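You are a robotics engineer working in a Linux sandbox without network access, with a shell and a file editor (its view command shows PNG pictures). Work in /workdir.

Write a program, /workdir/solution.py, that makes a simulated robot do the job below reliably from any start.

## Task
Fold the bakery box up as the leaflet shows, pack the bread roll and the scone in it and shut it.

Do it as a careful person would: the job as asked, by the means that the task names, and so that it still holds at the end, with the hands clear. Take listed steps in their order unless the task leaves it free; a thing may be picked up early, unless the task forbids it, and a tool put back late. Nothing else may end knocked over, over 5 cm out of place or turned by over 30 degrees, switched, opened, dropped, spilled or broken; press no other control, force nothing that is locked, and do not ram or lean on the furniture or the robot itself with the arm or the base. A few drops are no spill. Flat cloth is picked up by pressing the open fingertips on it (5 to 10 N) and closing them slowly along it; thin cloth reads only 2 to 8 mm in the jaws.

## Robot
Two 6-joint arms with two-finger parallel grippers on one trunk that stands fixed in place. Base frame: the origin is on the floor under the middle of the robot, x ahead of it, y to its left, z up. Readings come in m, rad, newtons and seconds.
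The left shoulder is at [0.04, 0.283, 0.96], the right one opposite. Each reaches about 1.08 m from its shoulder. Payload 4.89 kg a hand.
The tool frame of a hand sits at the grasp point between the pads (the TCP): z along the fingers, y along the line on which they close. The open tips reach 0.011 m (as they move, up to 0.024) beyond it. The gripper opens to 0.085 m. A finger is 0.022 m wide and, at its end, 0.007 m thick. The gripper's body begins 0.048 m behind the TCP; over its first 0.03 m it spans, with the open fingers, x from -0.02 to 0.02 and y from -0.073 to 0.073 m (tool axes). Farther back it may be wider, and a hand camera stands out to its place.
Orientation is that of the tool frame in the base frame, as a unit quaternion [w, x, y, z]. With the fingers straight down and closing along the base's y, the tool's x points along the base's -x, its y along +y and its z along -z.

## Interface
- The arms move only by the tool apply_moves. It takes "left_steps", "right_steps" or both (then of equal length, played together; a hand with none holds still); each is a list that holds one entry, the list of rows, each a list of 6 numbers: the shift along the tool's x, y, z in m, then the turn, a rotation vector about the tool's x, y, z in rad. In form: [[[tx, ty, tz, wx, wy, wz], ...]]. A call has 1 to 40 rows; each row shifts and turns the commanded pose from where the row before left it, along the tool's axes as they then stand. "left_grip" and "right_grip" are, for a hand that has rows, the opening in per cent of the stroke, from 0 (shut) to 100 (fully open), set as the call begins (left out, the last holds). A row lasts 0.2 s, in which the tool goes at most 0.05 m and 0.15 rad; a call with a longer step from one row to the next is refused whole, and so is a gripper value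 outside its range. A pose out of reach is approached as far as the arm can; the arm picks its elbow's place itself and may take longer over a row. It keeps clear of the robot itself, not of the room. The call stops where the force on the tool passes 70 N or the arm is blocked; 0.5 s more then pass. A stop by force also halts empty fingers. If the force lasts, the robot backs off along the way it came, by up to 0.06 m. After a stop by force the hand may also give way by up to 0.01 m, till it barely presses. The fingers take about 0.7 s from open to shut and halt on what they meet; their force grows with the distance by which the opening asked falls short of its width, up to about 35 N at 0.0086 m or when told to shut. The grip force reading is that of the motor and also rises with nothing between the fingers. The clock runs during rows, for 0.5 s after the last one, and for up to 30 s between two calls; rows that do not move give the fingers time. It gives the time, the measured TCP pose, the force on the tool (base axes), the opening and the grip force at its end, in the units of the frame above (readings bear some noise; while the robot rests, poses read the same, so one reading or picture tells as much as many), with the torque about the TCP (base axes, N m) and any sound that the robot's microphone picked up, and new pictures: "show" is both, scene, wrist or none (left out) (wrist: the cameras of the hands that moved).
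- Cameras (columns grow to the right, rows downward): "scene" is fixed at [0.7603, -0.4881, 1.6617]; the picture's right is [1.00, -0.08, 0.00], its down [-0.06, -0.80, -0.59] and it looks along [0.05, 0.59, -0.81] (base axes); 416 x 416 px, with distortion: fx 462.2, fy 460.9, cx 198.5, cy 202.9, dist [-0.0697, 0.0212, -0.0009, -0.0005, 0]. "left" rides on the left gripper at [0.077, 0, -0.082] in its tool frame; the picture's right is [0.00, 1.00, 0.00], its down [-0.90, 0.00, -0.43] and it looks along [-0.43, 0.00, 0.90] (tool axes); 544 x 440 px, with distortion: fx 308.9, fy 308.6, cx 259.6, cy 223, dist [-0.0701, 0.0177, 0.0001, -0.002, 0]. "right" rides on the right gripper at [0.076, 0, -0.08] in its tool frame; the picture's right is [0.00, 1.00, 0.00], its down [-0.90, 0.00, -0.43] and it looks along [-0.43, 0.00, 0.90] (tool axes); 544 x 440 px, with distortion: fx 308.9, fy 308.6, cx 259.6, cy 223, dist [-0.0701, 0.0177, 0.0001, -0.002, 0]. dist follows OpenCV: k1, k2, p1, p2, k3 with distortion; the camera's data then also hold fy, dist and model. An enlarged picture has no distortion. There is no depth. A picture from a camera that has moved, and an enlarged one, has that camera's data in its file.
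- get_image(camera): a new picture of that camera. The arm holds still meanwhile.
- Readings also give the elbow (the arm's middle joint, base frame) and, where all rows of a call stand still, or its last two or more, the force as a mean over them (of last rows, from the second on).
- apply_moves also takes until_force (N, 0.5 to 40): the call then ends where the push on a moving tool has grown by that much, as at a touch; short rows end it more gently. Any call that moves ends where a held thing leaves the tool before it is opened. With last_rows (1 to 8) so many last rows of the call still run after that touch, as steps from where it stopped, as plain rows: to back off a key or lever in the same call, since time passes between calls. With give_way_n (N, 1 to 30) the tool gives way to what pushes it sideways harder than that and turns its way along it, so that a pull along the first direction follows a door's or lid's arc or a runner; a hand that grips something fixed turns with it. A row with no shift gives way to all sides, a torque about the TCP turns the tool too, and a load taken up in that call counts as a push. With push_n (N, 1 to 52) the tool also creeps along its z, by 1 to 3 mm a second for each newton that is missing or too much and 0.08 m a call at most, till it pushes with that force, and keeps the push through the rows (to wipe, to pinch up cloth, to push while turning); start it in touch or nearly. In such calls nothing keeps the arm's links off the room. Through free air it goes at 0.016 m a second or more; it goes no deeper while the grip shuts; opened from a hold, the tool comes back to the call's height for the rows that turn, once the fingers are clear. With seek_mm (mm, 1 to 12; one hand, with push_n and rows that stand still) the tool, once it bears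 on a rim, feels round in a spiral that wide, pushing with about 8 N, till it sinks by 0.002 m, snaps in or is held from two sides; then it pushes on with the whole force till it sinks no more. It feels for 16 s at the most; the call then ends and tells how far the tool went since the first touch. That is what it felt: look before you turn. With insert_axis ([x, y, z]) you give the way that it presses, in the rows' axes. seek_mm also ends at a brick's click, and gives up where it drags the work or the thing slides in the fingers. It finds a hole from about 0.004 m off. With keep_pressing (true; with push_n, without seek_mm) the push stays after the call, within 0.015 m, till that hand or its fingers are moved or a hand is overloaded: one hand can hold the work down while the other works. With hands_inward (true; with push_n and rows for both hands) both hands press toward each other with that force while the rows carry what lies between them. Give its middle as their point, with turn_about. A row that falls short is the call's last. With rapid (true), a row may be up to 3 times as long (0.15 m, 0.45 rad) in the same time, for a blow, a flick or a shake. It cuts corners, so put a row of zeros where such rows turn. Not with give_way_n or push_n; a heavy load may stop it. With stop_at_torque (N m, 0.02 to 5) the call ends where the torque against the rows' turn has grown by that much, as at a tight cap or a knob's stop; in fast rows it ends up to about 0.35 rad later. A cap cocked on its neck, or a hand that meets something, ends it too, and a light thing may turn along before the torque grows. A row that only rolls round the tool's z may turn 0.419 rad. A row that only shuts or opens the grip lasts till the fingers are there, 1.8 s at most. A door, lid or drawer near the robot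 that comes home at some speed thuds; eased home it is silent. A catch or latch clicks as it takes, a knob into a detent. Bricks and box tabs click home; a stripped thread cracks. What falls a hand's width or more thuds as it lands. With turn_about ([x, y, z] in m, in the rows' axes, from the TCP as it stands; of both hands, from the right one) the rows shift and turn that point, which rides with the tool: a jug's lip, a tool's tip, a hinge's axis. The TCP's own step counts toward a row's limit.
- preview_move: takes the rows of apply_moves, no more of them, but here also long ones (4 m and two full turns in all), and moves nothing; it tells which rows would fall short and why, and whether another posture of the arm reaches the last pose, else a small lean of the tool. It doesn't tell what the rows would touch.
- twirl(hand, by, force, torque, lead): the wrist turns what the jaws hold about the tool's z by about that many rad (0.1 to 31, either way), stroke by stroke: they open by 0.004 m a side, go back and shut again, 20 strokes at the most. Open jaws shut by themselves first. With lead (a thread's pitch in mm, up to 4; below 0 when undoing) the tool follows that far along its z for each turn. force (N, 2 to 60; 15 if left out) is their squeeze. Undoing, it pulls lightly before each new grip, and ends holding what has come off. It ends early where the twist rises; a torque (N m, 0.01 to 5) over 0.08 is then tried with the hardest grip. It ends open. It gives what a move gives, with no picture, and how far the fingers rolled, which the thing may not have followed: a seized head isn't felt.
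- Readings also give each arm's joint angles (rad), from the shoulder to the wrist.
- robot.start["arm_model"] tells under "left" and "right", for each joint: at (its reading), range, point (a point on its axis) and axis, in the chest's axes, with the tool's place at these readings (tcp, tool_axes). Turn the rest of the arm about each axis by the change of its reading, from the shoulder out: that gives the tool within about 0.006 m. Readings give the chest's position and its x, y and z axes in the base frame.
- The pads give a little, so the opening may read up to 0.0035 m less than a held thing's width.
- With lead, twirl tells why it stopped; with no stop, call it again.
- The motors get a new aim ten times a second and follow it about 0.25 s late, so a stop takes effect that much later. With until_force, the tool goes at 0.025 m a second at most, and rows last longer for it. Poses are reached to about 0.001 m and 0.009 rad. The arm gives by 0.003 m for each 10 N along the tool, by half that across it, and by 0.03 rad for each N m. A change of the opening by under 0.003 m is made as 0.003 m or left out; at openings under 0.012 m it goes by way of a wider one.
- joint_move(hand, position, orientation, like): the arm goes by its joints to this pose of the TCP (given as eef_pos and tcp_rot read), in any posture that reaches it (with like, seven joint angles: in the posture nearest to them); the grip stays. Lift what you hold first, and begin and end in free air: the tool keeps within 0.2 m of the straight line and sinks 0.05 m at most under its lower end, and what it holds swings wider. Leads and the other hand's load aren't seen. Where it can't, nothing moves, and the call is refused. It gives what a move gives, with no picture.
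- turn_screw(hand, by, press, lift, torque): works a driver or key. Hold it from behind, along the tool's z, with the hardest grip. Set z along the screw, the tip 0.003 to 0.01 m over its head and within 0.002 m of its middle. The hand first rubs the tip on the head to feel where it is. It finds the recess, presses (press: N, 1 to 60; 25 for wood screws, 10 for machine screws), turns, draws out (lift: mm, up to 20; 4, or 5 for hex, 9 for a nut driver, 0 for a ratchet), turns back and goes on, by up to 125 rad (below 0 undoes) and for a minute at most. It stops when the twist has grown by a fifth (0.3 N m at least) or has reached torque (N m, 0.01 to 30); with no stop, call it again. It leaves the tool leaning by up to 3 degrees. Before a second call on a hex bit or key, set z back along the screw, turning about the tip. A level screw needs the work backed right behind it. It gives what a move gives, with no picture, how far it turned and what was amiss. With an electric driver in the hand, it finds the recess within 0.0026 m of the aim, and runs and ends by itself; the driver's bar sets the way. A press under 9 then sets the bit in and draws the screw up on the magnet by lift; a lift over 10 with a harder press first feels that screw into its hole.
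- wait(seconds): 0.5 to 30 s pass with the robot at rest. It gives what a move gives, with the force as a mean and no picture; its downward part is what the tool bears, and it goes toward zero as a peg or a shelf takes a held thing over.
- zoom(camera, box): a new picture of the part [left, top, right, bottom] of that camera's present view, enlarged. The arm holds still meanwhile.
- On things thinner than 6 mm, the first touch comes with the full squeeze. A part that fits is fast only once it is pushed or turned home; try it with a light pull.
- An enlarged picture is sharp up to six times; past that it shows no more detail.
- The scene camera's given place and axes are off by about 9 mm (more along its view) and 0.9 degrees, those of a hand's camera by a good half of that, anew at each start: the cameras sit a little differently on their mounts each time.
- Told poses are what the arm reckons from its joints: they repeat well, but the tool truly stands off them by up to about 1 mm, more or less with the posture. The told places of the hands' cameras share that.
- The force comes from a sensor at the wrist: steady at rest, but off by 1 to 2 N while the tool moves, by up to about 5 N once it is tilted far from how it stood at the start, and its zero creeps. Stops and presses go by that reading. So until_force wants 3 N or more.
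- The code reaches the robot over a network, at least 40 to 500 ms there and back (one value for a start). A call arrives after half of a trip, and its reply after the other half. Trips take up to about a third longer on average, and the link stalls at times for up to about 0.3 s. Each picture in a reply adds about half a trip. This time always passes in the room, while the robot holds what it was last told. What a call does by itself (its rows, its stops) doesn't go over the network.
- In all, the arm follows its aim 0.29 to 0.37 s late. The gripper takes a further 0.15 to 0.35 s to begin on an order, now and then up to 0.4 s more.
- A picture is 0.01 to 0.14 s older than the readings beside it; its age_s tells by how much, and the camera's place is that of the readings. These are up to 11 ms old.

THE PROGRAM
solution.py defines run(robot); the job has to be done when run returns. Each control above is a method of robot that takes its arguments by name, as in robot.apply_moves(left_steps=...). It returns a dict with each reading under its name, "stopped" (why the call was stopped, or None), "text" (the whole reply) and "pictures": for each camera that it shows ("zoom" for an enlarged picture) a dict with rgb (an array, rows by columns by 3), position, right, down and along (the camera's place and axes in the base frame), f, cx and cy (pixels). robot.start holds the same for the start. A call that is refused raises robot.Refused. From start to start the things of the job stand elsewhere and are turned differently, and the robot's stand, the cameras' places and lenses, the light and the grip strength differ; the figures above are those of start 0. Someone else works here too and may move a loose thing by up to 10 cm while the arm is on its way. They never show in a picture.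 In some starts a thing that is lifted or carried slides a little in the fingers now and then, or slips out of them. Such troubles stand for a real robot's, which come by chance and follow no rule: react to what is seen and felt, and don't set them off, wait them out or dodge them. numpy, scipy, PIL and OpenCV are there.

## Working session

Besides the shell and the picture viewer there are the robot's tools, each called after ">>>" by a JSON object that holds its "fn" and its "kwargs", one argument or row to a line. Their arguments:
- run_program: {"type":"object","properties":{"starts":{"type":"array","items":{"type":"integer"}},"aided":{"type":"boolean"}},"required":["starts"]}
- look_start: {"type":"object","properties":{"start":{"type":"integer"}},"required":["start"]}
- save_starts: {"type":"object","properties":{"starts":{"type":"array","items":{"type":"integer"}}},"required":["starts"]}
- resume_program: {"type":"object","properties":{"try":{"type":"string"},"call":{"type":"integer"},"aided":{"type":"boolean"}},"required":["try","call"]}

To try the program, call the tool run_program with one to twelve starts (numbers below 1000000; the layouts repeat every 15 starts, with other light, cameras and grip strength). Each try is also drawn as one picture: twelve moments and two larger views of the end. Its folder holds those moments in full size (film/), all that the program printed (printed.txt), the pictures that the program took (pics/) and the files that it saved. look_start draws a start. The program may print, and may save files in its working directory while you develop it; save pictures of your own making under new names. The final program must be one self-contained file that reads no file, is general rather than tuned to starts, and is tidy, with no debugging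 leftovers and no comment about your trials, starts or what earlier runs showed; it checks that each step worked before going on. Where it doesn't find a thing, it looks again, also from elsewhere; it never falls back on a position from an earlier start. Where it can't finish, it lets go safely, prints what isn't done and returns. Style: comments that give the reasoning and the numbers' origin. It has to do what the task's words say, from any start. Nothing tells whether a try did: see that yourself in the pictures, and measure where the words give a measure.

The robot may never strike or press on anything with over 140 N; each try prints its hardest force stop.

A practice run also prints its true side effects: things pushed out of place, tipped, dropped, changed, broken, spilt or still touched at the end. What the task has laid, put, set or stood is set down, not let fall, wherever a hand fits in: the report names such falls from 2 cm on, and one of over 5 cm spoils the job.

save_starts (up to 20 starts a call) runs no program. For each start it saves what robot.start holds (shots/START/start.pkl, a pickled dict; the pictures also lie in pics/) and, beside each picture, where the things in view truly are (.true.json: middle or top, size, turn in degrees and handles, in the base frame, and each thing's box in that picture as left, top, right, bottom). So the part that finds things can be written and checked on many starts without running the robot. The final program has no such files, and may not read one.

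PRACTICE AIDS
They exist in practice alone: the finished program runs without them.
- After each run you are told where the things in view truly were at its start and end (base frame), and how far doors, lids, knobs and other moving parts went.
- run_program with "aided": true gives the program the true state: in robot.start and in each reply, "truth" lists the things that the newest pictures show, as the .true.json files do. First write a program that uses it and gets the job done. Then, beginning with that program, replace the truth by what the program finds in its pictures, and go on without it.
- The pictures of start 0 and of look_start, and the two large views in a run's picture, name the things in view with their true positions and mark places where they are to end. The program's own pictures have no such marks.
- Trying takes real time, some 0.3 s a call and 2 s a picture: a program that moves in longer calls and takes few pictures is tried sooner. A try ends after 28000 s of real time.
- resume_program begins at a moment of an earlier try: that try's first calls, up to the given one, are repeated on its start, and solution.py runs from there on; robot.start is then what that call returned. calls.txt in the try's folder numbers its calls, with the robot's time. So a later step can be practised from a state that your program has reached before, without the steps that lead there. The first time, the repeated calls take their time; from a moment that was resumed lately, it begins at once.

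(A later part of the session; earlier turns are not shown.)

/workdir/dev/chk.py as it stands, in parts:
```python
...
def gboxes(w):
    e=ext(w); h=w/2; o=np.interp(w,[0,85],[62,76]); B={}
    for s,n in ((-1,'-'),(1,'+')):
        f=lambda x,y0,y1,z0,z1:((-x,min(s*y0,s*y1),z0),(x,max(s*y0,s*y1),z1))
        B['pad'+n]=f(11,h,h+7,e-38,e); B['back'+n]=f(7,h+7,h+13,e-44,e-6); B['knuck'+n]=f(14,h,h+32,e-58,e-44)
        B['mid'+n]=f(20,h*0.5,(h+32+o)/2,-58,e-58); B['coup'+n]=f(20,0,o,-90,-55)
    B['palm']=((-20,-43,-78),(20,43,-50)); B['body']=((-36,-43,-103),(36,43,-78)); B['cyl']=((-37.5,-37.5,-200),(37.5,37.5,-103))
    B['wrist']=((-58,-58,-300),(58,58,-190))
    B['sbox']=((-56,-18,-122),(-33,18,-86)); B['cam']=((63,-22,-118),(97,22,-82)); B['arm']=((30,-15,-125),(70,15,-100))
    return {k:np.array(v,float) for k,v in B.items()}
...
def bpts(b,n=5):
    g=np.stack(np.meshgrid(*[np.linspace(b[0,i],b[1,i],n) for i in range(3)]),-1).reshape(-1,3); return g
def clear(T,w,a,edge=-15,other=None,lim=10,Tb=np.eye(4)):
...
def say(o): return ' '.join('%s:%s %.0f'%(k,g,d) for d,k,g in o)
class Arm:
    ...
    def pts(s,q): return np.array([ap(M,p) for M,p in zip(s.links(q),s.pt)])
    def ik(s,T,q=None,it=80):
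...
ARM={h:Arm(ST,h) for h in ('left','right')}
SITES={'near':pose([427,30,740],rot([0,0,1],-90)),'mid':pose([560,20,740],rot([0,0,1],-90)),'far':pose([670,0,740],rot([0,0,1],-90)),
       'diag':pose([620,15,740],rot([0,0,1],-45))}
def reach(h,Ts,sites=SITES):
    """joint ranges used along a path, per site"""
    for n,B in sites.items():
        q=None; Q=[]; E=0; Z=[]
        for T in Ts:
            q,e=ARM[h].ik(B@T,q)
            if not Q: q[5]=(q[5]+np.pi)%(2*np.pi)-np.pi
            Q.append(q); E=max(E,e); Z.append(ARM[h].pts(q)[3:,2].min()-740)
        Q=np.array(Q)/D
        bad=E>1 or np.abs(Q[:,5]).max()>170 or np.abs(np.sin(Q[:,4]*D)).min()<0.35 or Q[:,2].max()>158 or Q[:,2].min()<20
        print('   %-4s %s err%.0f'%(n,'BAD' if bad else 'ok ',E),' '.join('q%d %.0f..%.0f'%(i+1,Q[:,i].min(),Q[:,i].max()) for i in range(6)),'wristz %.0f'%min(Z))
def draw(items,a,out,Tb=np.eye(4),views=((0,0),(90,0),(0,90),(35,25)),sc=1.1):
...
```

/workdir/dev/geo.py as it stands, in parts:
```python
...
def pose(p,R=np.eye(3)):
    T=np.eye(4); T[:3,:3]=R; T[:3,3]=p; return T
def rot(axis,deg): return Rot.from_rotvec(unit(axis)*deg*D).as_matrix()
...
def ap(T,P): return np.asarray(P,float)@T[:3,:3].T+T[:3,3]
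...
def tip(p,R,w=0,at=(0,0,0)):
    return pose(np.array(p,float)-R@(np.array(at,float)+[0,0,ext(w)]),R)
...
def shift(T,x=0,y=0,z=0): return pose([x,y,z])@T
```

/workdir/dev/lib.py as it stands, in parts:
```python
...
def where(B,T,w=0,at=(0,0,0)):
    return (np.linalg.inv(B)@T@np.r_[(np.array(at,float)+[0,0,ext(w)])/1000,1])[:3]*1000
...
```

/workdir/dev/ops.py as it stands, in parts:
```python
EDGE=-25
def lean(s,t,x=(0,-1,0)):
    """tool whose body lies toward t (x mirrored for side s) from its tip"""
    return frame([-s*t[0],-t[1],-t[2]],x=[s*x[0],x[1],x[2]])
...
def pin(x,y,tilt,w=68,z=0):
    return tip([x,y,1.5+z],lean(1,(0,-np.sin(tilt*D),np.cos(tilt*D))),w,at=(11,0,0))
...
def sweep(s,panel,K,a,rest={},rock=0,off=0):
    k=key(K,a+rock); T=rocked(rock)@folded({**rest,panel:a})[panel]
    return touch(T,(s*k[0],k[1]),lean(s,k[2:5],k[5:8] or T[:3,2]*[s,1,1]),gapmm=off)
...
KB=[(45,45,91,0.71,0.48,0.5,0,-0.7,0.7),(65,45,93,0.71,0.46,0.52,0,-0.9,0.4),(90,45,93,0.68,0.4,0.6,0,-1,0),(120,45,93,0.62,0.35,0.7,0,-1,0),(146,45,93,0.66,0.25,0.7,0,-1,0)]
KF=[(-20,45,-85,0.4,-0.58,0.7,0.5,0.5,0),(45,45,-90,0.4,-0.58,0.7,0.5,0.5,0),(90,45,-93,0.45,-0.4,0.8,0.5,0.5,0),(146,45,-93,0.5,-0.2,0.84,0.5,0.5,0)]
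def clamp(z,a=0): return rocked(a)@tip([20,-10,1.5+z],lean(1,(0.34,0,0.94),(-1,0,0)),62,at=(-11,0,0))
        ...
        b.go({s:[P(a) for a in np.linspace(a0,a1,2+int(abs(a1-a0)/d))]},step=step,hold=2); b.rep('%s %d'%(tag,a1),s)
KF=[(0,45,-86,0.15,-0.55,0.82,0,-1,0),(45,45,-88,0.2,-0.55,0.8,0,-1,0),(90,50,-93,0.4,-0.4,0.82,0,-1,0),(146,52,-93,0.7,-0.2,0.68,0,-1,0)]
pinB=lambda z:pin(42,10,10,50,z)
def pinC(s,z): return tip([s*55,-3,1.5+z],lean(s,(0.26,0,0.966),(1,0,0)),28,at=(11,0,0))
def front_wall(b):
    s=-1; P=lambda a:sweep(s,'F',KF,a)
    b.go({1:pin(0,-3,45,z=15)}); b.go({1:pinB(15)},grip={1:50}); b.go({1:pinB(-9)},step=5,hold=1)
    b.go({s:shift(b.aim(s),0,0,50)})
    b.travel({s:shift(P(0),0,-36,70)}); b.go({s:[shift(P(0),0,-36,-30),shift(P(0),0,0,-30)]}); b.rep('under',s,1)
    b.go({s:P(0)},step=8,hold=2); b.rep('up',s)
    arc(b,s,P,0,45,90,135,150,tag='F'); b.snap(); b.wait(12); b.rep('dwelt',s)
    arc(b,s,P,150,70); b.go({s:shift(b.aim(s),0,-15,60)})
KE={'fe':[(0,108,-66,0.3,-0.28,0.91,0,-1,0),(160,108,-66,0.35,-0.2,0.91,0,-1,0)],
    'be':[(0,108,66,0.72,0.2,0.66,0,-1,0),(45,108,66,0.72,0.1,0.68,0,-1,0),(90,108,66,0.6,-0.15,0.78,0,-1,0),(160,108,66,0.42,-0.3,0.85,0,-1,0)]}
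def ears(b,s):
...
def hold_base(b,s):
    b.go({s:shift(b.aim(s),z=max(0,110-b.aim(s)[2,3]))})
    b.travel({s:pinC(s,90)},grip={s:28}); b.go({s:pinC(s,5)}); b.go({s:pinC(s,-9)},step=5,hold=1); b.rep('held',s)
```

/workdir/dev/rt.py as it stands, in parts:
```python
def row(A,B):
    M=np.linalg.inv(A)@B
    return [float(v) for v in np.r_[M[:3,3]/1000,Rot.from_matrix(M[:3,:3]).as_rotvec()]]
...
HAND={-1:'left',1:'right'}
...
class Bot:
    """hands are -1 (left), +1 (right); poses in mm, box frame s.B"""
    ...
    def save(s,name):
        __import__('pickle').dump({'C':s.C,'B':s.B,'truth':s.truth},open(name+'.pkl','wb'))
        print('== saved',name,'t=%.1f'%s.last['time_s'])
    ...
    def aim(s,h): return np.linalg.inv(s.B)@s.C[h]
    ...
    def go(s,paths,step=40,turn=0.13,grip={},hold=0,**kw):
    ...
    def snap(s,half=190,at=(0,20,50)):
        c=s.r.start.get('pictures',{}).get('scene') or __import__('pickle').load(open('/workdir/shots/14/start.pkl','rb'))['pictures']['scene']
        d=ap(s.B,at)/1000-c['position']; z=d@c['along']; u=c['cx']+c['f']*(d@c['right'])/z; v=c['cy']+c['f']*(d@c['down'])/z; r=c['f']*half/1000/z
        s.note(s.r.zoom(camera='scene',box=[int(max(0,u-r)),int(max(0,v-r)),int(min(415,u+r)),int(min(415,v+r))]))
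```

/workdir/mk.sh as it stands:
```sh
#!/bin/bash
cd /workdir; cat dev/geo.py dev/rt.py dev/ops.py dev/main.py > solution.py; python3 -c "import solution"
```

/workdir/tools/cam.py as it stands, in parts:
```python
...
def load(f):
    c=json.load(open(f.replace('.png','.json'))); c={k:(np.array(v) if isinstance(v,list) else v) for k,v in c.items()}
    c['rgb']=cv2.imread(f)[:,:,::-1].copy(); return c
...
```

View /workdir/runs/023_start14/film.png

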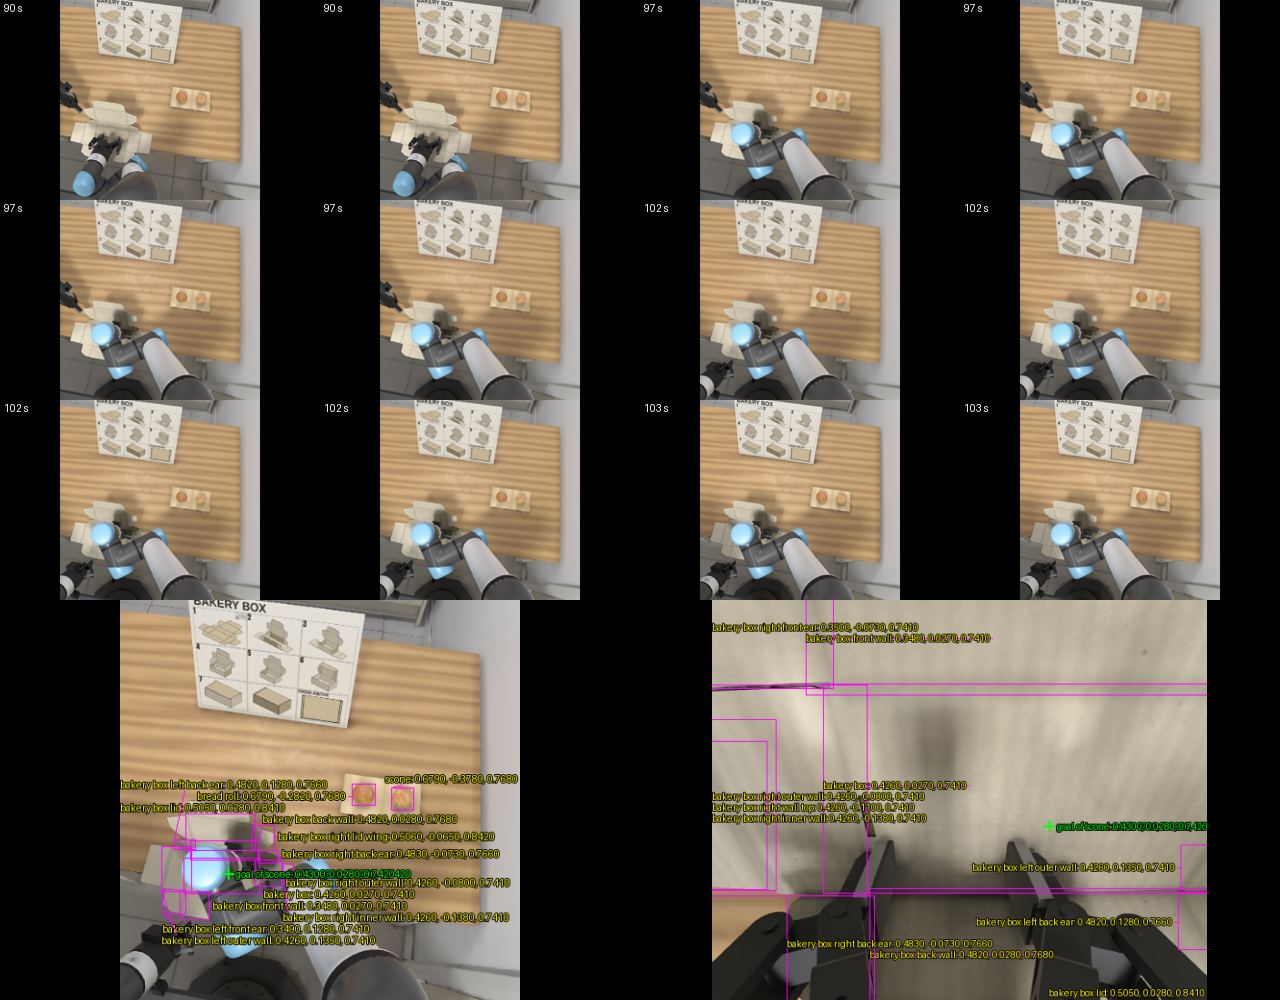

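```bash
cd /workdir; head -c 900 runs/024_start14/printed.txt; echo; sed -i "s/'wrist'\]=((-58,-58,-300),(58,58,-190))/'wrist']=((-40,-40,-300),(40,40,-190))/" dev/chk.py; cat >> dev/chk.py <<'EOF'
def solve(h,T):
    q,e=ARM[h].ik(T); q[5]=(q[5]+np.pi)%(2*np.pi)-np.pi; return q,e
def spheres(h,T,w,q=None):
    q,e=ARM[h].ik(T,q); P=ARM[h].pts(q); W=ap(T,[0,0,-242]); out=[]
    def seg(n,a,b,r):
        k=int(np.linalg.norm(b-a)/15)+2
        out.extend((n,a+(b-a)*t,r) for t in np.linspace(0,1,k))
    seg('fore',P[2],P[3],38); seg('w1',P[3]+(P[3]-P[4])*0.16,P[4],40); seg('w2',P[4]+(P[4]-W)*0.1,W+(W-P[4])*0.1,40); seg('w3',ap(T,[0,0,-262]),ap(T,[0,0,-125]),40)
    for g,b in gboxes(w).items():
        if g not in ('cyl','wrist'): out.extend((g,p,0) for p in ap(T,bpts(b,4)))
    return [o[0] for o in out],np.array([o[1] for o in out]),np.array([o[2] for o in out]),q
def arms(TL,wl,TR,wr,sites=SITES):
    s=''
    for n,B in sites.items():
        a,Pa,ra,_=spheres('left',B@TL,wl); b,Pb,rb,_=spheres('right',B@TR,wr)
        d=np.linalg.norm(Pa[:,None]-Pb[None],axis=2)-ra[:,None]-rb[None]; i,j=np.unravel_index(d.argmin(),d.shape)
        s+=' %s %.0f %s/%s'%(n,d.min(),a[i],b[j])
    return s
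EOF
cat > /tmp/t.py <<'EOF'
import sys,json; sys.path.insert(0,'/workdir/dev')
from chk import *
exec(open('/workdir/dev/ops.py').read())
s=-1; A=pinB(0); P=lambda a:sweep(s,'F',KF,a)
for T in [shift(P(0),0,-36,70),shift(P(0),0,-36,35),shift(P(0),0,-36,-30),P(0),P(90),P(150)]: print(arms(T,0,A,50))
print('back wall (worked)'); 
for a in (90,120,146): print(arms(sweep(s,'B',KB,a),0,pin(0,-3,45),68))
print(arms(sweep(s,'B',KB,0,rock=45),0,clamp(0,45),62)); print(arms(sweep(s,'B',KB,82),0,clamp(0,0),62))
EOF
python3 /tmp/t.py
```

```text
{'stopped': None, 'text': 'left hand would fall short: row 2, 3 (row 2: the arm would meet the other arm; short by 0.085 m and 0.017 rad; no clear posture reaches the last pose from here; it does with the tool turned by [-0.227, 0.0, -0.14] rad about the base axes)', 'left hand would fall short': 'row 2, 3 (row 2: the arm would meet the other arm; short by 0.085 m and 0.017 rad; no clear posture reaches the last pose from here; it does with the tool turned by [-0.227, 0.0, -0.14] rad about the base axes)', 'truth': [{'name': 'bakery box', 'centre': [0.426, 0.027, 0.741], 'size': [0.161, 0.102, 0.002], 'yaw': -90.0, 'tilt': 0, 'foot_top_z': [0.74, 0.742]}, {'name': 'bread roll', 'centre': [0.679, -0.282, 0.768], 'size': [0.057, 0.057, 0.036], 'yaw': -90.0, 'tilt': 0, 'foot_top_z': [0.75, 0.786]}, {'name': 'bakery box inside', 'top': [0.43, 0.027, 0.742], 'size': [0.122, 0.076], 'yaw': -90
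 near 48 mid-/cam mid 48 mid-/cam far 48 mid-/cam diag 31 body/w2
 near 53 mid-/cam mid 53 mid-/cam far 53 mid-/cam diag 53 mid-/cam
 near 72 body/cam mid 72 body/cam far 72 body/cam diag 72 body/cam
 near 30 coup-/cam mid 30 coup-/cam far 30 coup-/cam diag 30 coup-/cam
 near 45 coup-/cam mid 45 coup-/cam far 45 coup-/cam diag 45 coup-/cam
 near 30 back-/mid+ mid 30 back-/mid+ far 30 back-/mid+ diag 30 back-/mid+
back wall (worked)
 near 47 pad+/pad+ mid 47 pad+/pad+ far 47 pad+/pad+ diag 47 pad+/pad+
 near 31 pad+/pad+ mid 31 pad+/pad+ far 31 pad+/pad+ diag 31 pad+/pad+
 near 12 pad-/pad+ mid 12 pad-/pad+ far 12 pad-/pad+ diag 12 pad-/pad+
 near 76 pad+/pad+ mid 76 pad+/pad+ far 76 pad+/pad+ diag 76 pad+/pad+
 near 54 pad-/knuck+ mid 54 pad-/knuck+ far 54 pad-/knuck+ diag 54 pad-/knuck+
```

```bash
cd /workdir; cat > dev/main.py <<'EOF'
def run(robot):
    import re,pickle
    b=Bot(robot); b.B=pose([427,30,740],rot([0,0,1],-90)); out=[]
    b.go({1:shift(b.aim(1),150,0,0)})
    s=-1
    for x in (-140,-45,20,100):
        for t in ((0,0,1),(0,-0.3,0.95),(0,-0.5,0.86),(0,-0.7,0.7),(0.45,-0.5,0.74),(-0.4,-0.5,0.74),(0.7,-0.3,0.65)):
          for xh in ((0,-1,0),(-1,0,0)):
            R=lean(s,t,xh)
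            P=[b.C[s],b.B@tip([x,100,120],R),b.B@tip([x,60,-30],R),b.B@tip([x,-300,-30],R)]
            r=robot.preview_move(**{HAND[s]+'_steps':[[row(P[i],P[i+1]) for i in range(3)]]})
            m=re.search(r'row (\d): (.*?); short by ([\d.]+) m and ([\d.]+)',r['text'])
            out.append((x,t,xh,m.groups() if m else r['text']))
    pickle.dump(out,open('prev.pkl','wb'))
EOF
./mk.sh
```

```text
(no output)
```

>>> {"fn": "run_program", "kwargs": {
  "starts": [14]
}}

```text
start 14: the program ran to its end; ended at 9 s after 57 calls; force stops 0; side effects: none; picture: runs/025_start14/film.png
truly, at the start (base frame, m): bakery box middle [0.537, 0.013, 0.741], turned -83.0 degrees; bread roll middle [0.679, -0.282, 0.768], turned -90.0 degrees; bakery box inside top [0.541, 0.014, 0.742], turned -83.0 degrees; scone middle [0.679, -0.378, 0.768], turned -90.0 degrees; bakery box left wall top middle [0.521, 0.149, 0.741], turned to -0.0 degrees (shut 90.0, open 0.0); bakery box left outer wall middle [0.524, 0.12, 0.741], turned to -0.0 degrees (shut 90.0, open 0.0); bakery box left inner wall middle [0.517, 0.178, 0.741], turned to -0.0 degrees (shut 90.0, open 0.0); bakery box left back ear middle [0.601, 0.122, 0.741], turned to 0.0 degrees (shut 90.0, open 0.0); bakery box left front ear middle [0.45, 0.104, 0.741], turned to -0.0 degrees (shut 90.0, open 0.0); bakery box back wall middle [0.615, 0.022, 0.741], turned to -0.0 degrees (shut 90.0, open 0.0); bakery box left lid wing middle [0.681, 0.124, 0.741], turned to 0.0 degrees (shut 90.0, open 0.0); bakery box front wall middle [0.46, 0.004, 0.741], turned to 0.0 degrees (shut 90.0, open 0.0); bakery box lid middle [0.691, 0.032, 0.741], turned to -0.0 degrees (shut 90.0, open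 0.0); bakery box right back ear middle [0.625, -0.078, 0.741], turned to 0.0 degrees (shut 90.0, open 0.0); bakery box right outer wall middle [0.55, -0.094, 0.741], turned to -0.0 degrees (shut 90.0, open 0.0); bakery box tuck flap middle [0.764, 0.041, 0.741], turned to -0.0 degrees (shut 90.0, open 0.0)
truly, at the end (base frame, m): bakery box middle [0.537, 0.013, 0.741], turned -83.0 degrees; bread roll middle [0.679, -0.282, 0.768], turned -90.0 degrees; bakery box inside top [0.541, 0.014, 0.742], turned -83.0 degrees; scone middle [0.679, -0.378, 0.768], turned -90.0 degrees; bakery box left wall top middle [0.521, 0.149, 0.741], turned to -0.0 degrees (shut 90.0, open 0.0); bakery box left outer wall middle [0.524, 0.12, 0.741], turned to -0.0 degrees (shut 90.0, open 0.0); bakery box left inner wall middle [0.517, 0.178, 0.741], turned to -0.0 degrees (shut 90.0, open 0.0); bakery box left back ear middle [0.601, 0.122, 0.741], turned to 0.0 degrees (shut 90.0, open 0.0); bakery box left front ear middle [0.45, 0.104, 0.741], turned to -0.0 degrees (shut 90.0, open 0.0); bakery box back wall middle [0.615, 0.022, 0.741], turned to -0.0 degrees (shut 90.0, open 0.0); bakery box left lid wing middle [0.681, 0.124, 0.741], turned to 0.0 degrees (shut 90.0, open 0.0); bakery box front wall middle [0.46, 0.004, 0.741], turned to 0.0 degrees (shut 90.0, open 0.0); bakery box lid middle [0.691, 0.032, 0.741], turned to -0.0 degrees (shut 90.0, open 0.0); bakery box right back ear middle [0.625, -0.078, 0.741], turned to 0.0 degrees (shut 90.0, open 0.0); bakery box right outer wall middle [0.55, -0.094, 0.741], turned to -0.0 degrees (shut 90.0, open 0.0); bakery box tuck flap middle [0.764, 0.041, 0.741], turned to -0.0 degrees (shut 90.0, open 0.0)
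truly, parts that move: bakery box left wall top turns from 90 (shut) to 0 (open) degrees: -0 at the start, -0 to -0 on the way, -0 at the end; bakery box left outer wall turns from 90 (shut) to 0 (open) degrees: -0 at the start, -0 to -0 on the way, -0 at the end; bakery box left inner wall turns from 90 (shut) to 0 (open) degrees: -0 at the start, -0 to -0 on the way, -0 at the end; bakery box left back ear turns from 90 (shut) to 0 (open) degrees: 0 at the start, 0 to 0 on the way, 0 at the end; bakery box left front ear turns from 90 (shut) to 0 (open) degrees: -0 at the start, -0 to -0 on the way, -0 at the end; bakery box back wall turns from 90 (shut) to 0 (open) degrees: -0 at the start, -0 to -0 on the way, -0 at the end; bakery box left lid wing turns from 90 (shut) to 0 (open) degrees: 0 at the start, 0 to 0 on the way, 0 at the end; bakery box front wall turns from 90 (shut) to 0 (open) degrees: 0 at the start, 0 to 0 on the way, 0 at the end
   stopped: stopped in row 3 (right hand): the arm was blocked (forearm on something outside); the commanded pose is now the measured one
```

```bash
cd /workdir
cat > /tmp/t.py <<'EOF'
import sys,json,pickle; sys.path.insert(0,'/workdir/dev')
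from chk import *
exec(open('/workdir/dev/ops.py').read())
B=SITES['near']
for x,t,xh,m in pickle.load(open('runs/025_start14/prev.pkl','rb')):
    if xh!=(0,-1,0) and x!=-45: continue
    if isinstance(m,str): print(x,t,m[:50]); continue
    T=B@tip([x,-300+float(m[2])*1000,-30],lean(-1,t,xh)); q,e=ARM['left'].ik(T); P=ARM['left'].pts(q)
    print(x,t,xh[0],m[0],m[1][-12:],'ymin',-300+round(float(m[2])*1000),m[3],'W',ap(T,[0,0,-242]).round(),'J5',P[4].round(),'J4',P[3].round(),'q3 %.0f'%(q[2]/D))
EOF
python3 /tmp/t.py
```

```text
-140 (0, 0, 1) 0 3 robot's body ymin -235 0.0 W [192. 170. 976.] J5 [109. 226. 976.] J4 [180. 331. 976.] q3 159
-140 (0, -0.3, 0.95) 0 3 robot's body ymin -135 0.0 W [212. 170. 964.] J5 [129. 220. 938.] J4 [196. 329. 938.] q3 157
-140 (0, -0.5, 0.86) 0 3 robot's body ymin -113 0.0 W [180. 170. 940.] J5 [106. 222. 897.] J4 [180. 326. 897.] q3 157
-140 (0, -0.7, 0.7) 0 3 robot's body ymin 45 0.0 W [284. 170. 898.] J5 [216. 201. 831.] J4 [269. 316. 831.] q3 142
-140 (0.45, -0.5, 0.74) 0 3 robot's body ymin 18 0.0 W [312. 290. 907.] J5 [229. 289. 852.] J4 [227. 416. 852.] q3 152
-140 (-0.4, -0.5, 0.74) 0 3 robot's body ymin -113 0.0 W [178.  61. 911.] J5 [115. 139. 911.] J4 [214. 219. 911.] q3 143
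-140 (0.7, -0.3, 0.65) 0 3 robot's body ymin 1 0.0 W [348. 356. 883.] J5 [253. 332. 865.] J4 [221. 455. 865.] q3 153
-45 (0, 0, 1) 0 3 robot's body ymin -242 0.0 W [185.  75. 976.] J5 [119. 150. 976.] J4 [214. 234. 976.] q3 146
-45 (0, 0, 1) -1 3 robot's body ymin -187 0.0 W [240.  75. 976.] J5 [166. 142. 976.] J4 [251. 236. 976.] q3 142
-45 (0, -0.3, 0.95) 0 3 robot's body ymin -135 0.0 W [212.  75. 964.] J5 [143. 145. 942.] J4 [234. 234. 942.] q3 144
-45 (0, -0.3, 0.95) -1 3 robot's body ymin -162 0.0 W [185.  75. 964.] J5 [120. 149. 944.] J4 [215. 232. 944.] q3 146
-45 (0, -0.5, 0.86) 0 3 robot's body ymin -113 0.0 W [180.  75. 940.] J5 [119. 146. 905.] J4 [215. 229. 905.] q3 144
-45 (0, -0.5, 0.86) -1 3 robot's body ymin -145 0.0 W [148.  75. 940.] J5 [ 92. 151. 908.] J4 [194. 226. 908.] q3 146
-45 (0, -0.7, 0.7) 0 3 robot's body ymin 35 0.0 W [274.  75. 898.] J5 [212. 125. 837.] J4 [292. 223. 837.] q3 133
-45 (0, -0.7, 0.7) -1 3 robot's body ymin 35 0.0 W [274.  75. 898.] J5 [212. 125. 837.] J4 [292. 223. 837.] q3 133
-45 (0.45, -0.5, 0.74) 0 3 robot's body ymin -17 0.0 W [277. 195. 907.] J5 [205. 222. 842.] J4 [250. 341. 842.] q3 147
-45 (0.45, -0.5, 0.74) -1 3 robot's body ymin -17 0.0 W [277. 195. 907.] J5 [205. 222. 842.] J4 [250. 341. 842.] q3 147
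-45 (-0.4, -0.5, 0.74) 0 3 robot's body ymin -113 0.0 W [178. -34. 911.] J5 [126.  51. 923.] J4 [235. 117. 923.] q3 129
-45 (-0.4, -0.5, 0.74) -1 3 robot's body ymin -145 0.0 W [146. -34. 911.] J5 [100.  54. 928.] J4 [213. 112. 928.] q3 130
-45 (0.7, -0.3, 0.65) 0 3 robot's body ymin -50 0.0 W [297. 261. 883.] J5 [211. 270. 833.] J4 [224. 396. 833.] q3 151
-45 (0.7, -0.3, 0.65) -1 3 robot's body ymin -50 0.0 W [297. 261. 883.] J5 [211. 270. 833.] J4 [224. 396. 833.] q3 151
20 (0, 0, 1) 0 3 robot's body ymin -242 0.0 W [185.  10. 976.] J5 [127.  92. 976.] J4 [231. 165. 976.] q3 136
20 (0, -0.3, 0.95) 0 3 robot's body ymin -135 0.0 W [212.  10. 964.] J5 [151.  87. 945.] J4 [251. 166. 945.] q3 134
20 (0, -0.5, 0.86) 0 3 robot's body ymin -113 0.0 W [180.  10. 940.] J5 [126.  88. 909.] J4 [231. 160. 909.] q3 135
20 (0, -0.7, 0.7) 0 3 robot's body ymin 26 0.0 W [265.  10. 898.] J5 [208.  70. 842.] J4 [300. 157. 842.] q3 126
20 (0.45, -0.5, 0.74) 0 3 robot's body ymin -22 0.0 W [272. 130. 907.] J5 [209. 169. 840.] J4 [276. 277. 840.] q3 139
20 (-0.4, -0.5, 0.74) 0 3 robot's body ymin -113 0.0 W [178. -99. 911.] J5 [133. -11. 928.] J4 [245.  47. 928.] q3 119
20 (0.7, -0.3, 0.65) 0 3 robot's body ymin -52 0.0 W [295. 196. 883.] J5 [221. 222. 821.] J4 [263. 342. 821.] q3 143
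100 (0, 0, 1) 0 3 robot's body ymin -242 0.0 W [185. -70. 976.] J5 [135.  17. 976.] J4 [246.  80. 976.] q3 123
100 (0, -0.3, 0.95) 0 3 robot's body ymin -135 0.0 W [212. -70. 964.] J5 [159.  13. 947.] J4 [266.  81. 947.] q3 122
100 (0, -0.5, 0.86) 0 3 robot's body ymin -113 0.0 W [180. -70. 940.] J5 [133.  14. 913.] J4 [244.  76. 913.] q3 123
100 (0, -0.7, 0.7) 0 3 robot's body ymin 11 0.0 W [250. -70. 898.] J5 [199.  -0. 848.] J4 [302.  74. 848.] q3 116
100 (0.45, -0.5, 0.74) 0 3 robot's body ymin -30 0.0 W [264.  50. 907.] J5 [209. 100. 840.] J4 [295. 193. 840.] q3 130
100 (-0.4, -0.5, 0.74) 0 3 he other arm ymin -105 0.0 W [ 186. -179.  911.] J5 [145. -90. 932.] J4 [261. -37. 932.] q3 105
100 (0.7, -0.3, 0.65) 0 3 robot's body ymin -65 0.0 W [282. 116. 883.] J5 [222. 155. 813.] J4 [291. 262. 813.] q3 135
```

```bash
cd /workdir
python3 - <<'EOF'
s=open('/workdir/dev/ops.py').read()
i=s.index("KF=[(0,45"); j=s.index("\n",i)
s=s[:i]+"KF=[(0,40,-90,0,-0.55,0.83,1,0,0),(45,40,-90,0.05,-0.55,0.83,1,0,0),(90,45,-93,0.25,-0.4,0.88,1,0,0),(146,48,-93,0.45,-0.2,0.87,1,0,0)]"+s[j:]
s=s.replace("shift(P(0),0,-36,70)}); b.go({s:[shift(P(0),0,-36,-30),shift(P(0),0,0,-30)]})","shift(P(0),0,-32,70)}); b.go({s:[shift(P(0),0,-32,-28),shift(P(0),0,-5,-28)]})")
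open('/workdir/dev/ops.py','w').write(s)
s=open('/workdir/dev/chk.py').read()
s=s.replace("Q=[]; E=0; Z=[]","Q=[]; E=0; Z=[]; K=[]").replace("Z.append(ARM[h].pts(q)[3:,2].min()-740)","Z.append(ARM[h].pts(q)[3:,2].min()-740); K.append(keepout(h,B@T,q))")
s=s.replace("or Q[:,2].min()<20","or Q[:,2].min()<20 or min(K)[0]<15").replace("'wristz %.0f'%min(Z))","'wristz %.0f body %.0f out %.0f'%(min(Z),min(K)[0],max(k[1] for k in K)))")
s+='''
def keepout(h,T,q,w=0):
    n,P,r,_=spheres(h,T,w,q); r=np.where(r>0,r+35,0); d=np.c_[P[:,0]-160,P[:,2]-780]
    out=(P[:,1]*(1 if h=='left' else -1)+np.maximum(r-35,0))[P[:,0]>200].max()
    return (np.linalg.norm(np.maximum(d,0),axis=1)+np.minimum(d.max(1),0)-r).min(),out
'''
open('/workdir/dev/chk.py','w').write(s)
EOF
cat > dev/main.py <<'EOF'
def run(robot):
    b=Bot(robot)
    front_wall(b); b.save('front')
    hold_base(b,1); ears(b,-1)
    b.go({1:pinC(1,90)}); b.go({1:shift(b.aim(1),90,-20,20)})
    hold_base(b,-1); ears(b,1); b.snap(); b.save('ears')
EOF
./mk.sh
cat > /tmp/t.py <<'EOF'
import sys; sys.path.insert(0,'/workdir/dev')
from chk import *
exec(open('/workdir/dev/ops.py').read())
s=-1; A=pinB(0); P=lambda a:sweep(s,'F',KF,a)
Ts=[shift(P(0),0,-32,70),shift(P(0),0,-32,-28),shift(P(0),0,-5,-28)]
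for T in Ts: print(say(clear(T,0,{'B':82},EDGE)),arms(T,0,A,50))
for a in (0,45,90,120,150):
    T=sweep(s,'F',KF,a); st={'B':82,'lid':-10,'F':a}; print(a,say(clear(T,0,st,EDGE)),arms(T,0,A,50))
reach('left',Ts+[sweep(s,'F',KF,a) for a in range(0,151,14)])
reach('right',[sweep(1,'rbe',KE['be'],a,{'B':82}) for a in range(0,151,30)])
EOF
python3 /tmp/t.py
```

```text
  near 44 mid+/cam mid 44 mid+/cam far 44 mid+/cam diag 22 coup+/w2
  near 52 coup+/cam mid 52 coup+/cam far 52 coup+/cam diag 52 coup+/cam
F:back+ 1  near 38 body/cam mid 38 body/cam far 38 body/cam diag 38 body/cam
0 F:pad- -4  near 29 body/cam mid 29 body/cam far 29 body/cam diag 29 body/cam
45 F:back+ -2  near 32 body/cam mid 32 body/cam far 32 body/cam diag 28 w3/w2
90 F:back+ 0  near 30 mid+/coup+ mid 30 mid+/coup+ far 30 mid+/coup+ diag 21 w3/w2
120 F:pad+ 0  near 22 mid+/coup+ mid 22 mid+/coup+ far 22 mid+/coup+ diag 22 mid+/coup+
150 F:pad+ 0  near 26 pad+/mid+ mid 26 pad+/mid+ far 26 pad+/mid+ diag 26 pad+/mid+
   near BAD err0 q1 17..53 q2 20..43 q3 142..148 q4 187..208 q5 70..116 q6 -72..-42 wristz 98 body 2 out 404
   mid  ok  err0 q1 13..39 q2 26..44 q3 127..134 q4 176..204 q5 68..110 q6 -76..-56 wristz 98 body 32 out 403
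   far  ok  err0 q1 13..33 q2 32..47 q3 109..121 q4 166..195 q5 68..107 q6 -77..-62 wristz 98 body 108 out 394
   diag ok  err0 q1 27..47 q2 34..48 q3 95..119 q4 132..182 q5 95..124 q6 -22..3 wristz 98 body 146 out 342
   near ok  err0 q1 2..22 q2 31..34 q3 123..139 q4 141..194 q5 43..72 q6 -10..30 wristz 124 body 127 out 463
   mid  ok  err0 q1 0..15 q2 36..43 q3 100..120 q4 127..180 q5 44..69 q6 -12..24 wristz 124 body 227 out 471
   far  ok  err0 q1 -1..11 q2 42..52 q3 79..104 q4 113..169 q5 44..67 q6 -14..19 wristz 124 body 324 out 488
   diag BAD err90 q1 9..12 q2 47..91 q3 2..86 q4 42..132 q5 55..61 q6 -50..-29 wristz 54 body 285 out 399
```

>>> {"fn": "resume_program", "kwargs": {
  "try": "runs/021_start14",
  "call": 39,
  "aided": true
}}

```text
start 14: the program ran to its end; ended at 248 s after 63 calls; force stops 0; side effects: rollbox is still touched; picture: runs/026_start14/film.png
truly, at the start (base frame, m): bakery box middle [0.537, 0.013, 0.741], turned -83.0 degrees; bread roll middle [0.679, -0.282, 0.768], turned -90.0 degrees; bakery box inside top [0.541, 0.014, 0.742], turned -83.0 degrees; scone middle [0.679, -0.378, 0.768], turned -90.0 degrees; bakery box left wall top middle [0.521, 0.149, 0.741], turned to -0.0 degrees (shut 90.0, open 0.0); bakery box left outer wall middle [0.524, 0.12, 0.741], turned to -0.0 degrees (shut 90.0, open 0.0); bakery box left inner wall middle [0.517, 0.178, 0.741], turned to -0.0 degrees (shut 90.0, open 0.0); bakery box left back ear middle [0.601, 0.122, 0.741], turned to 0.0 degrees (shut 90.0, open 0.0); bakery box left front ear middle [0.45, 0.104, 0.741], turned to -0.0 degrees (shut 90.0, open 0.0); bakery box back wall middle [0.615, 0.022, 0.741], turned to -0.0 degrees (shut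 90.0, open 0.0); bakery box left lid wing middle [0.681, 0.124, 0.741], turned to 0.0 degrees (shut 90.0, open 0.0); bakery box front wall middle [0.46, 0.004, 0.741], turned to 0.0 degrees (shut 90.0, open 0.0); bakery box lid middle [0.691, 0.032, 0.741], turned to -0.0 degrees (shut 90.0, open 0.0); bakery box right back ear middle [0.625, -0.078, 0.741], turned to 0.0 degrees (shut 90.0, open 0.0); bakery box right outer wall middle [0.55, -0.094, 0.741], turned to -0.0 degrees (shut 90.0, open 0.0); bakery box tuck flap middle [0.764, 0.041, 0.741], turned to -0.0 degrees (shut 90.0, open 0.0)
truly, at the end (base frame, m): bakery box middle [0.428, 0.028, 0.741], turned -91.0 degrees; bread roll middle [0.679, -0.282, 0.768], turned -90.0 degrees; bakery box inside top [0.432, 0.028, 0.742], turned -91.0 degrees; scone middle [0.679, -0.378, 0.768], turned -90.0 degrees; bakery box left front ear middle [0.395, 0.108, 0.77], turned to 87.9 degrees (shut 90.0, open 0.0); bakery box left back ear middle [0.469, 0.108, 0.773], turned to 85.4 degrees (shut 90.0, open 0.0); bakery box left outer wall middle [0.43, 0.136, 0.741], turned to 0.1 degrees (shut 90.0, open 0.0); bakery box front wall middle [0.372, 0.029, 0.767], turned to 79.3 degrees (shut 90.0, open 0.0); bakery box back wall middle [0.49, 0.027, 0.766], turned to 68.0 degrees (shut 90.0, open 0.0); bakery box left wall top middle [0.43, 0.165, 0.741], turned to -0.0 degrees (shut 90.0, open 0.0); bakery box right front ear middle [0.393, -0.05, 0.77], turned to 89.7 degrees (shut 90.0, open 0.0); bakery box left inner wall middle [0.43, 0.194, 0.741], turned to -0.0 degrees (shut 90.0, open 0.0); bakery box right wall top middle [0.427, -0.109, 0.741], turned to -0.0 degrees (shut 90.0, open 0.0); bakery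 box right outer wall middle [0.427, -0.08, 0.741], turned to 0.0 degrees (shut 90.0, open 0.0); bakery box right inner wall middle [0.426, -0.138, 0.741], turned to -0.0 degrees (shut 90.0, open 0.0); bakery box left lid wing middle [0.528, 0.119, 0.835], turned to 1.4 degrees (shut 90.0, open 0.0)
truly, parts that move: bakery box left wall top turns from 90 (shut) to 0 (open) degrees: -0 at the start, -0 to -0 on the way, -0 at the end; bakery box left outer wall turns from 90 (shut) to 0 (open) degrees: -0 at the start, -0 to 0.1 on the way, 0.1 at the end; bakery box left inner wall turns from 90 (shut) to 0 (open) degrees: -0 at the start, -0 to -0 on the way, -0 at the end; bakery box left back ear turns from 90 (shut) to 0 (open) degrees: 0 at the start, -1.2 to 146.2 on the way, 85.4 at the end; bakery box left front ear turns from 90 (shut) to 0 (open) degrees: -0 at the start, -20.4 to 149.8 on the way, 87.9 at the end; bakery box back wall turns from 90 (shut) to 0 (open) degrees: -0 at the start, -0 to 84.7 on the way, 68 at the end; bakery box left lid wing turns from 90 (shut) to 0 (open) degrees: 0 at the start, 0 to 1.4 on the way, 1.4 at the end; bakery box front wall turns from 90 (shut) to 0 (open) degrees: 0 at the start, -1.3 to 146.4 on the way, 79.3 at the end
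ox 0 0 1 y0 t0
F 150 L[-48 -19 30] F[2.2 -6.2 4.4] w0.0 | B78 F146 lbe-1 lfe-17 lid-10 llw1 rbe-1 rfe-17 | box 0 0 1 y0 t0
dwelt L[-48 -19 30] F[1.0 -4.6 2.7] w0.0 | B78 F146 lbe-1 lfe-20 lid-10 llw1 rbe-1 rfe-20 | box 0 0 1 y0 t0
 70 L[-43 -77 35] F[0.2 0.1 -0.8] w0.0 | B78 F87 lbe-1 lfe-9 lid-10 llw1 rbe-1 rfe-9 | box 0 0 1 y0 t0
== saved front t=133.1
   !! stopped in row 3 (right hand): the held thing left the tool; the commanded pose is now the measured one
held R[44 -3 4] F[1.0 -4.8 23.9] w29.3 | B78 F87 lbe-1 lfe-9 lid-10 llw1 rbe-1 rfe-9 | box 0 0 1 y0 t0
lbe 90 L[-86 26 21] F[-0.5 -0.6 -0.1] w0.0 | B85 F87 lbe88 lfe-9 lid-10 llw1 rbe-1 rfe-9 | box 0 0 1 y0 t0
lbe 152 L[-57 31 21] F[-0.2 -0.8 -0.6] w0.0 | B70 F87 lbe146 lfe-9 lid-10 llw1 rbe-1 rfe-9 | box 0 0 1 y0 t0
dwelt L[-57 31 21] F[-0.2 -0.9 -0.5] w0.0 | B70 F87 lbe146 lfe-9 lid-10 llw1 rbe-1 rfe-9 | box 0 0 1 y0 t0
 65 L[-100 32 20] F[0.7 -1.5 -0.5] w0.0 | B70 F87 lbe85 lfe-9 lid-10 llw1 rbe-1 rfe-9 | box 0 0 1 y0 t0
lfe 90 L[-89 -22 17] F[-0.8 -0.4 -0.5] w0.0 | B70 F88 lbe85 lfe86 lid-10 llw1 rbe-1 rfe-9 | box 0 0 1 y0 t0
lfe 152 L[-59 -26 16] F[-0.3 0.0 -0.3] w0.0 | B70 F83 lbe85 lfe150 lid-10 llw1 rbe-1 rfe-9 | box 0 0 1 y0 t0
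dwelt L[-59 -26 17] F[-0.1 0.2 -0.2] w0.0 | B70 F82 lbe85 lfe150 lid-10 llw1 rbe-1 rfe-9 | box 0 0 1 y0 t0
 65 L[-102 -30 16] F[0.6 -0.1 -0.5] w0.0 | B70 F81 lbe85 lfe88 lid-10 llw1 rbe-1 rfe-9 | box 0 0 1 y0 t0
   !! stopped in row 3 (right hand): the held thing left the tool; the commanded pose is now the measured one
held L[-44 -2 4] F[-1.0 -3.8 22.5] w29.5 | B70 F81 lbe85 lfe88 lid-10 llw1 rbe-1 rfe-9 | box 0 0 1 y0 t0
rbe 90 R[87 28 25] F[-0.3 0.7 0.8] w0.0 | B80 F81 lbe85 lfe88 lid-10 llw1 rbe86 rfe-9 | box 0 0 1 y0 t0
rbe 152 R[57 34 23] F[-0.2 -0.3 0.7] w0.0 | B70 F81 lbe85 lfe88 lid-10 llw1 rbe148 rfe-9 | box 0 0 1 y0 t0
dwelt R[57 34 23] F[-0.1 -0.4 0.7] w0.0 | B70 F81 lbe85 lfe88 lid-10 llw1 rbe148 rfe-9 | box 0 0 1 y0 t0
 65 R[101 34 23] F[-1.5 -0.4 0.2] w0.0 | B68 F81 lbe85 lfe88 lid-10 llw1 rbe87 rfe-9 | box 0 0 1 y0 t0
rfe 90 R[90 -24 20] F[0.3 -0.1 0.4] w0.0 | B68 F88 lbe85 lfe88 lid-10 llw1 rbe87 rfe84 | box 0 0 1 y0 t0
rfe 152 R[59 -28 19] F[0.2 0.7 0.7] w0.0 | B68 F81 lbe85 lfe88 lid-10 llw1 rbe87 rfe153 | box 0 0 1 y0 t0
dwelt R[59 -28 19] F[0.0 0.9 0.8] w0.0 | B68 F81 lbe85 lfe88 lid-10 llw1 rbe87 rfe153 | box 0 0 1 y0 t0
 65 R[102 -32 19] F[-0.9 0.1 0.5] w0.0 | B68 F79 lbe85 lfe88 lid-10 llw1 rbe87 rfe90 | box 0 0 1 y0 t0
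== saved ears t=247.6
```

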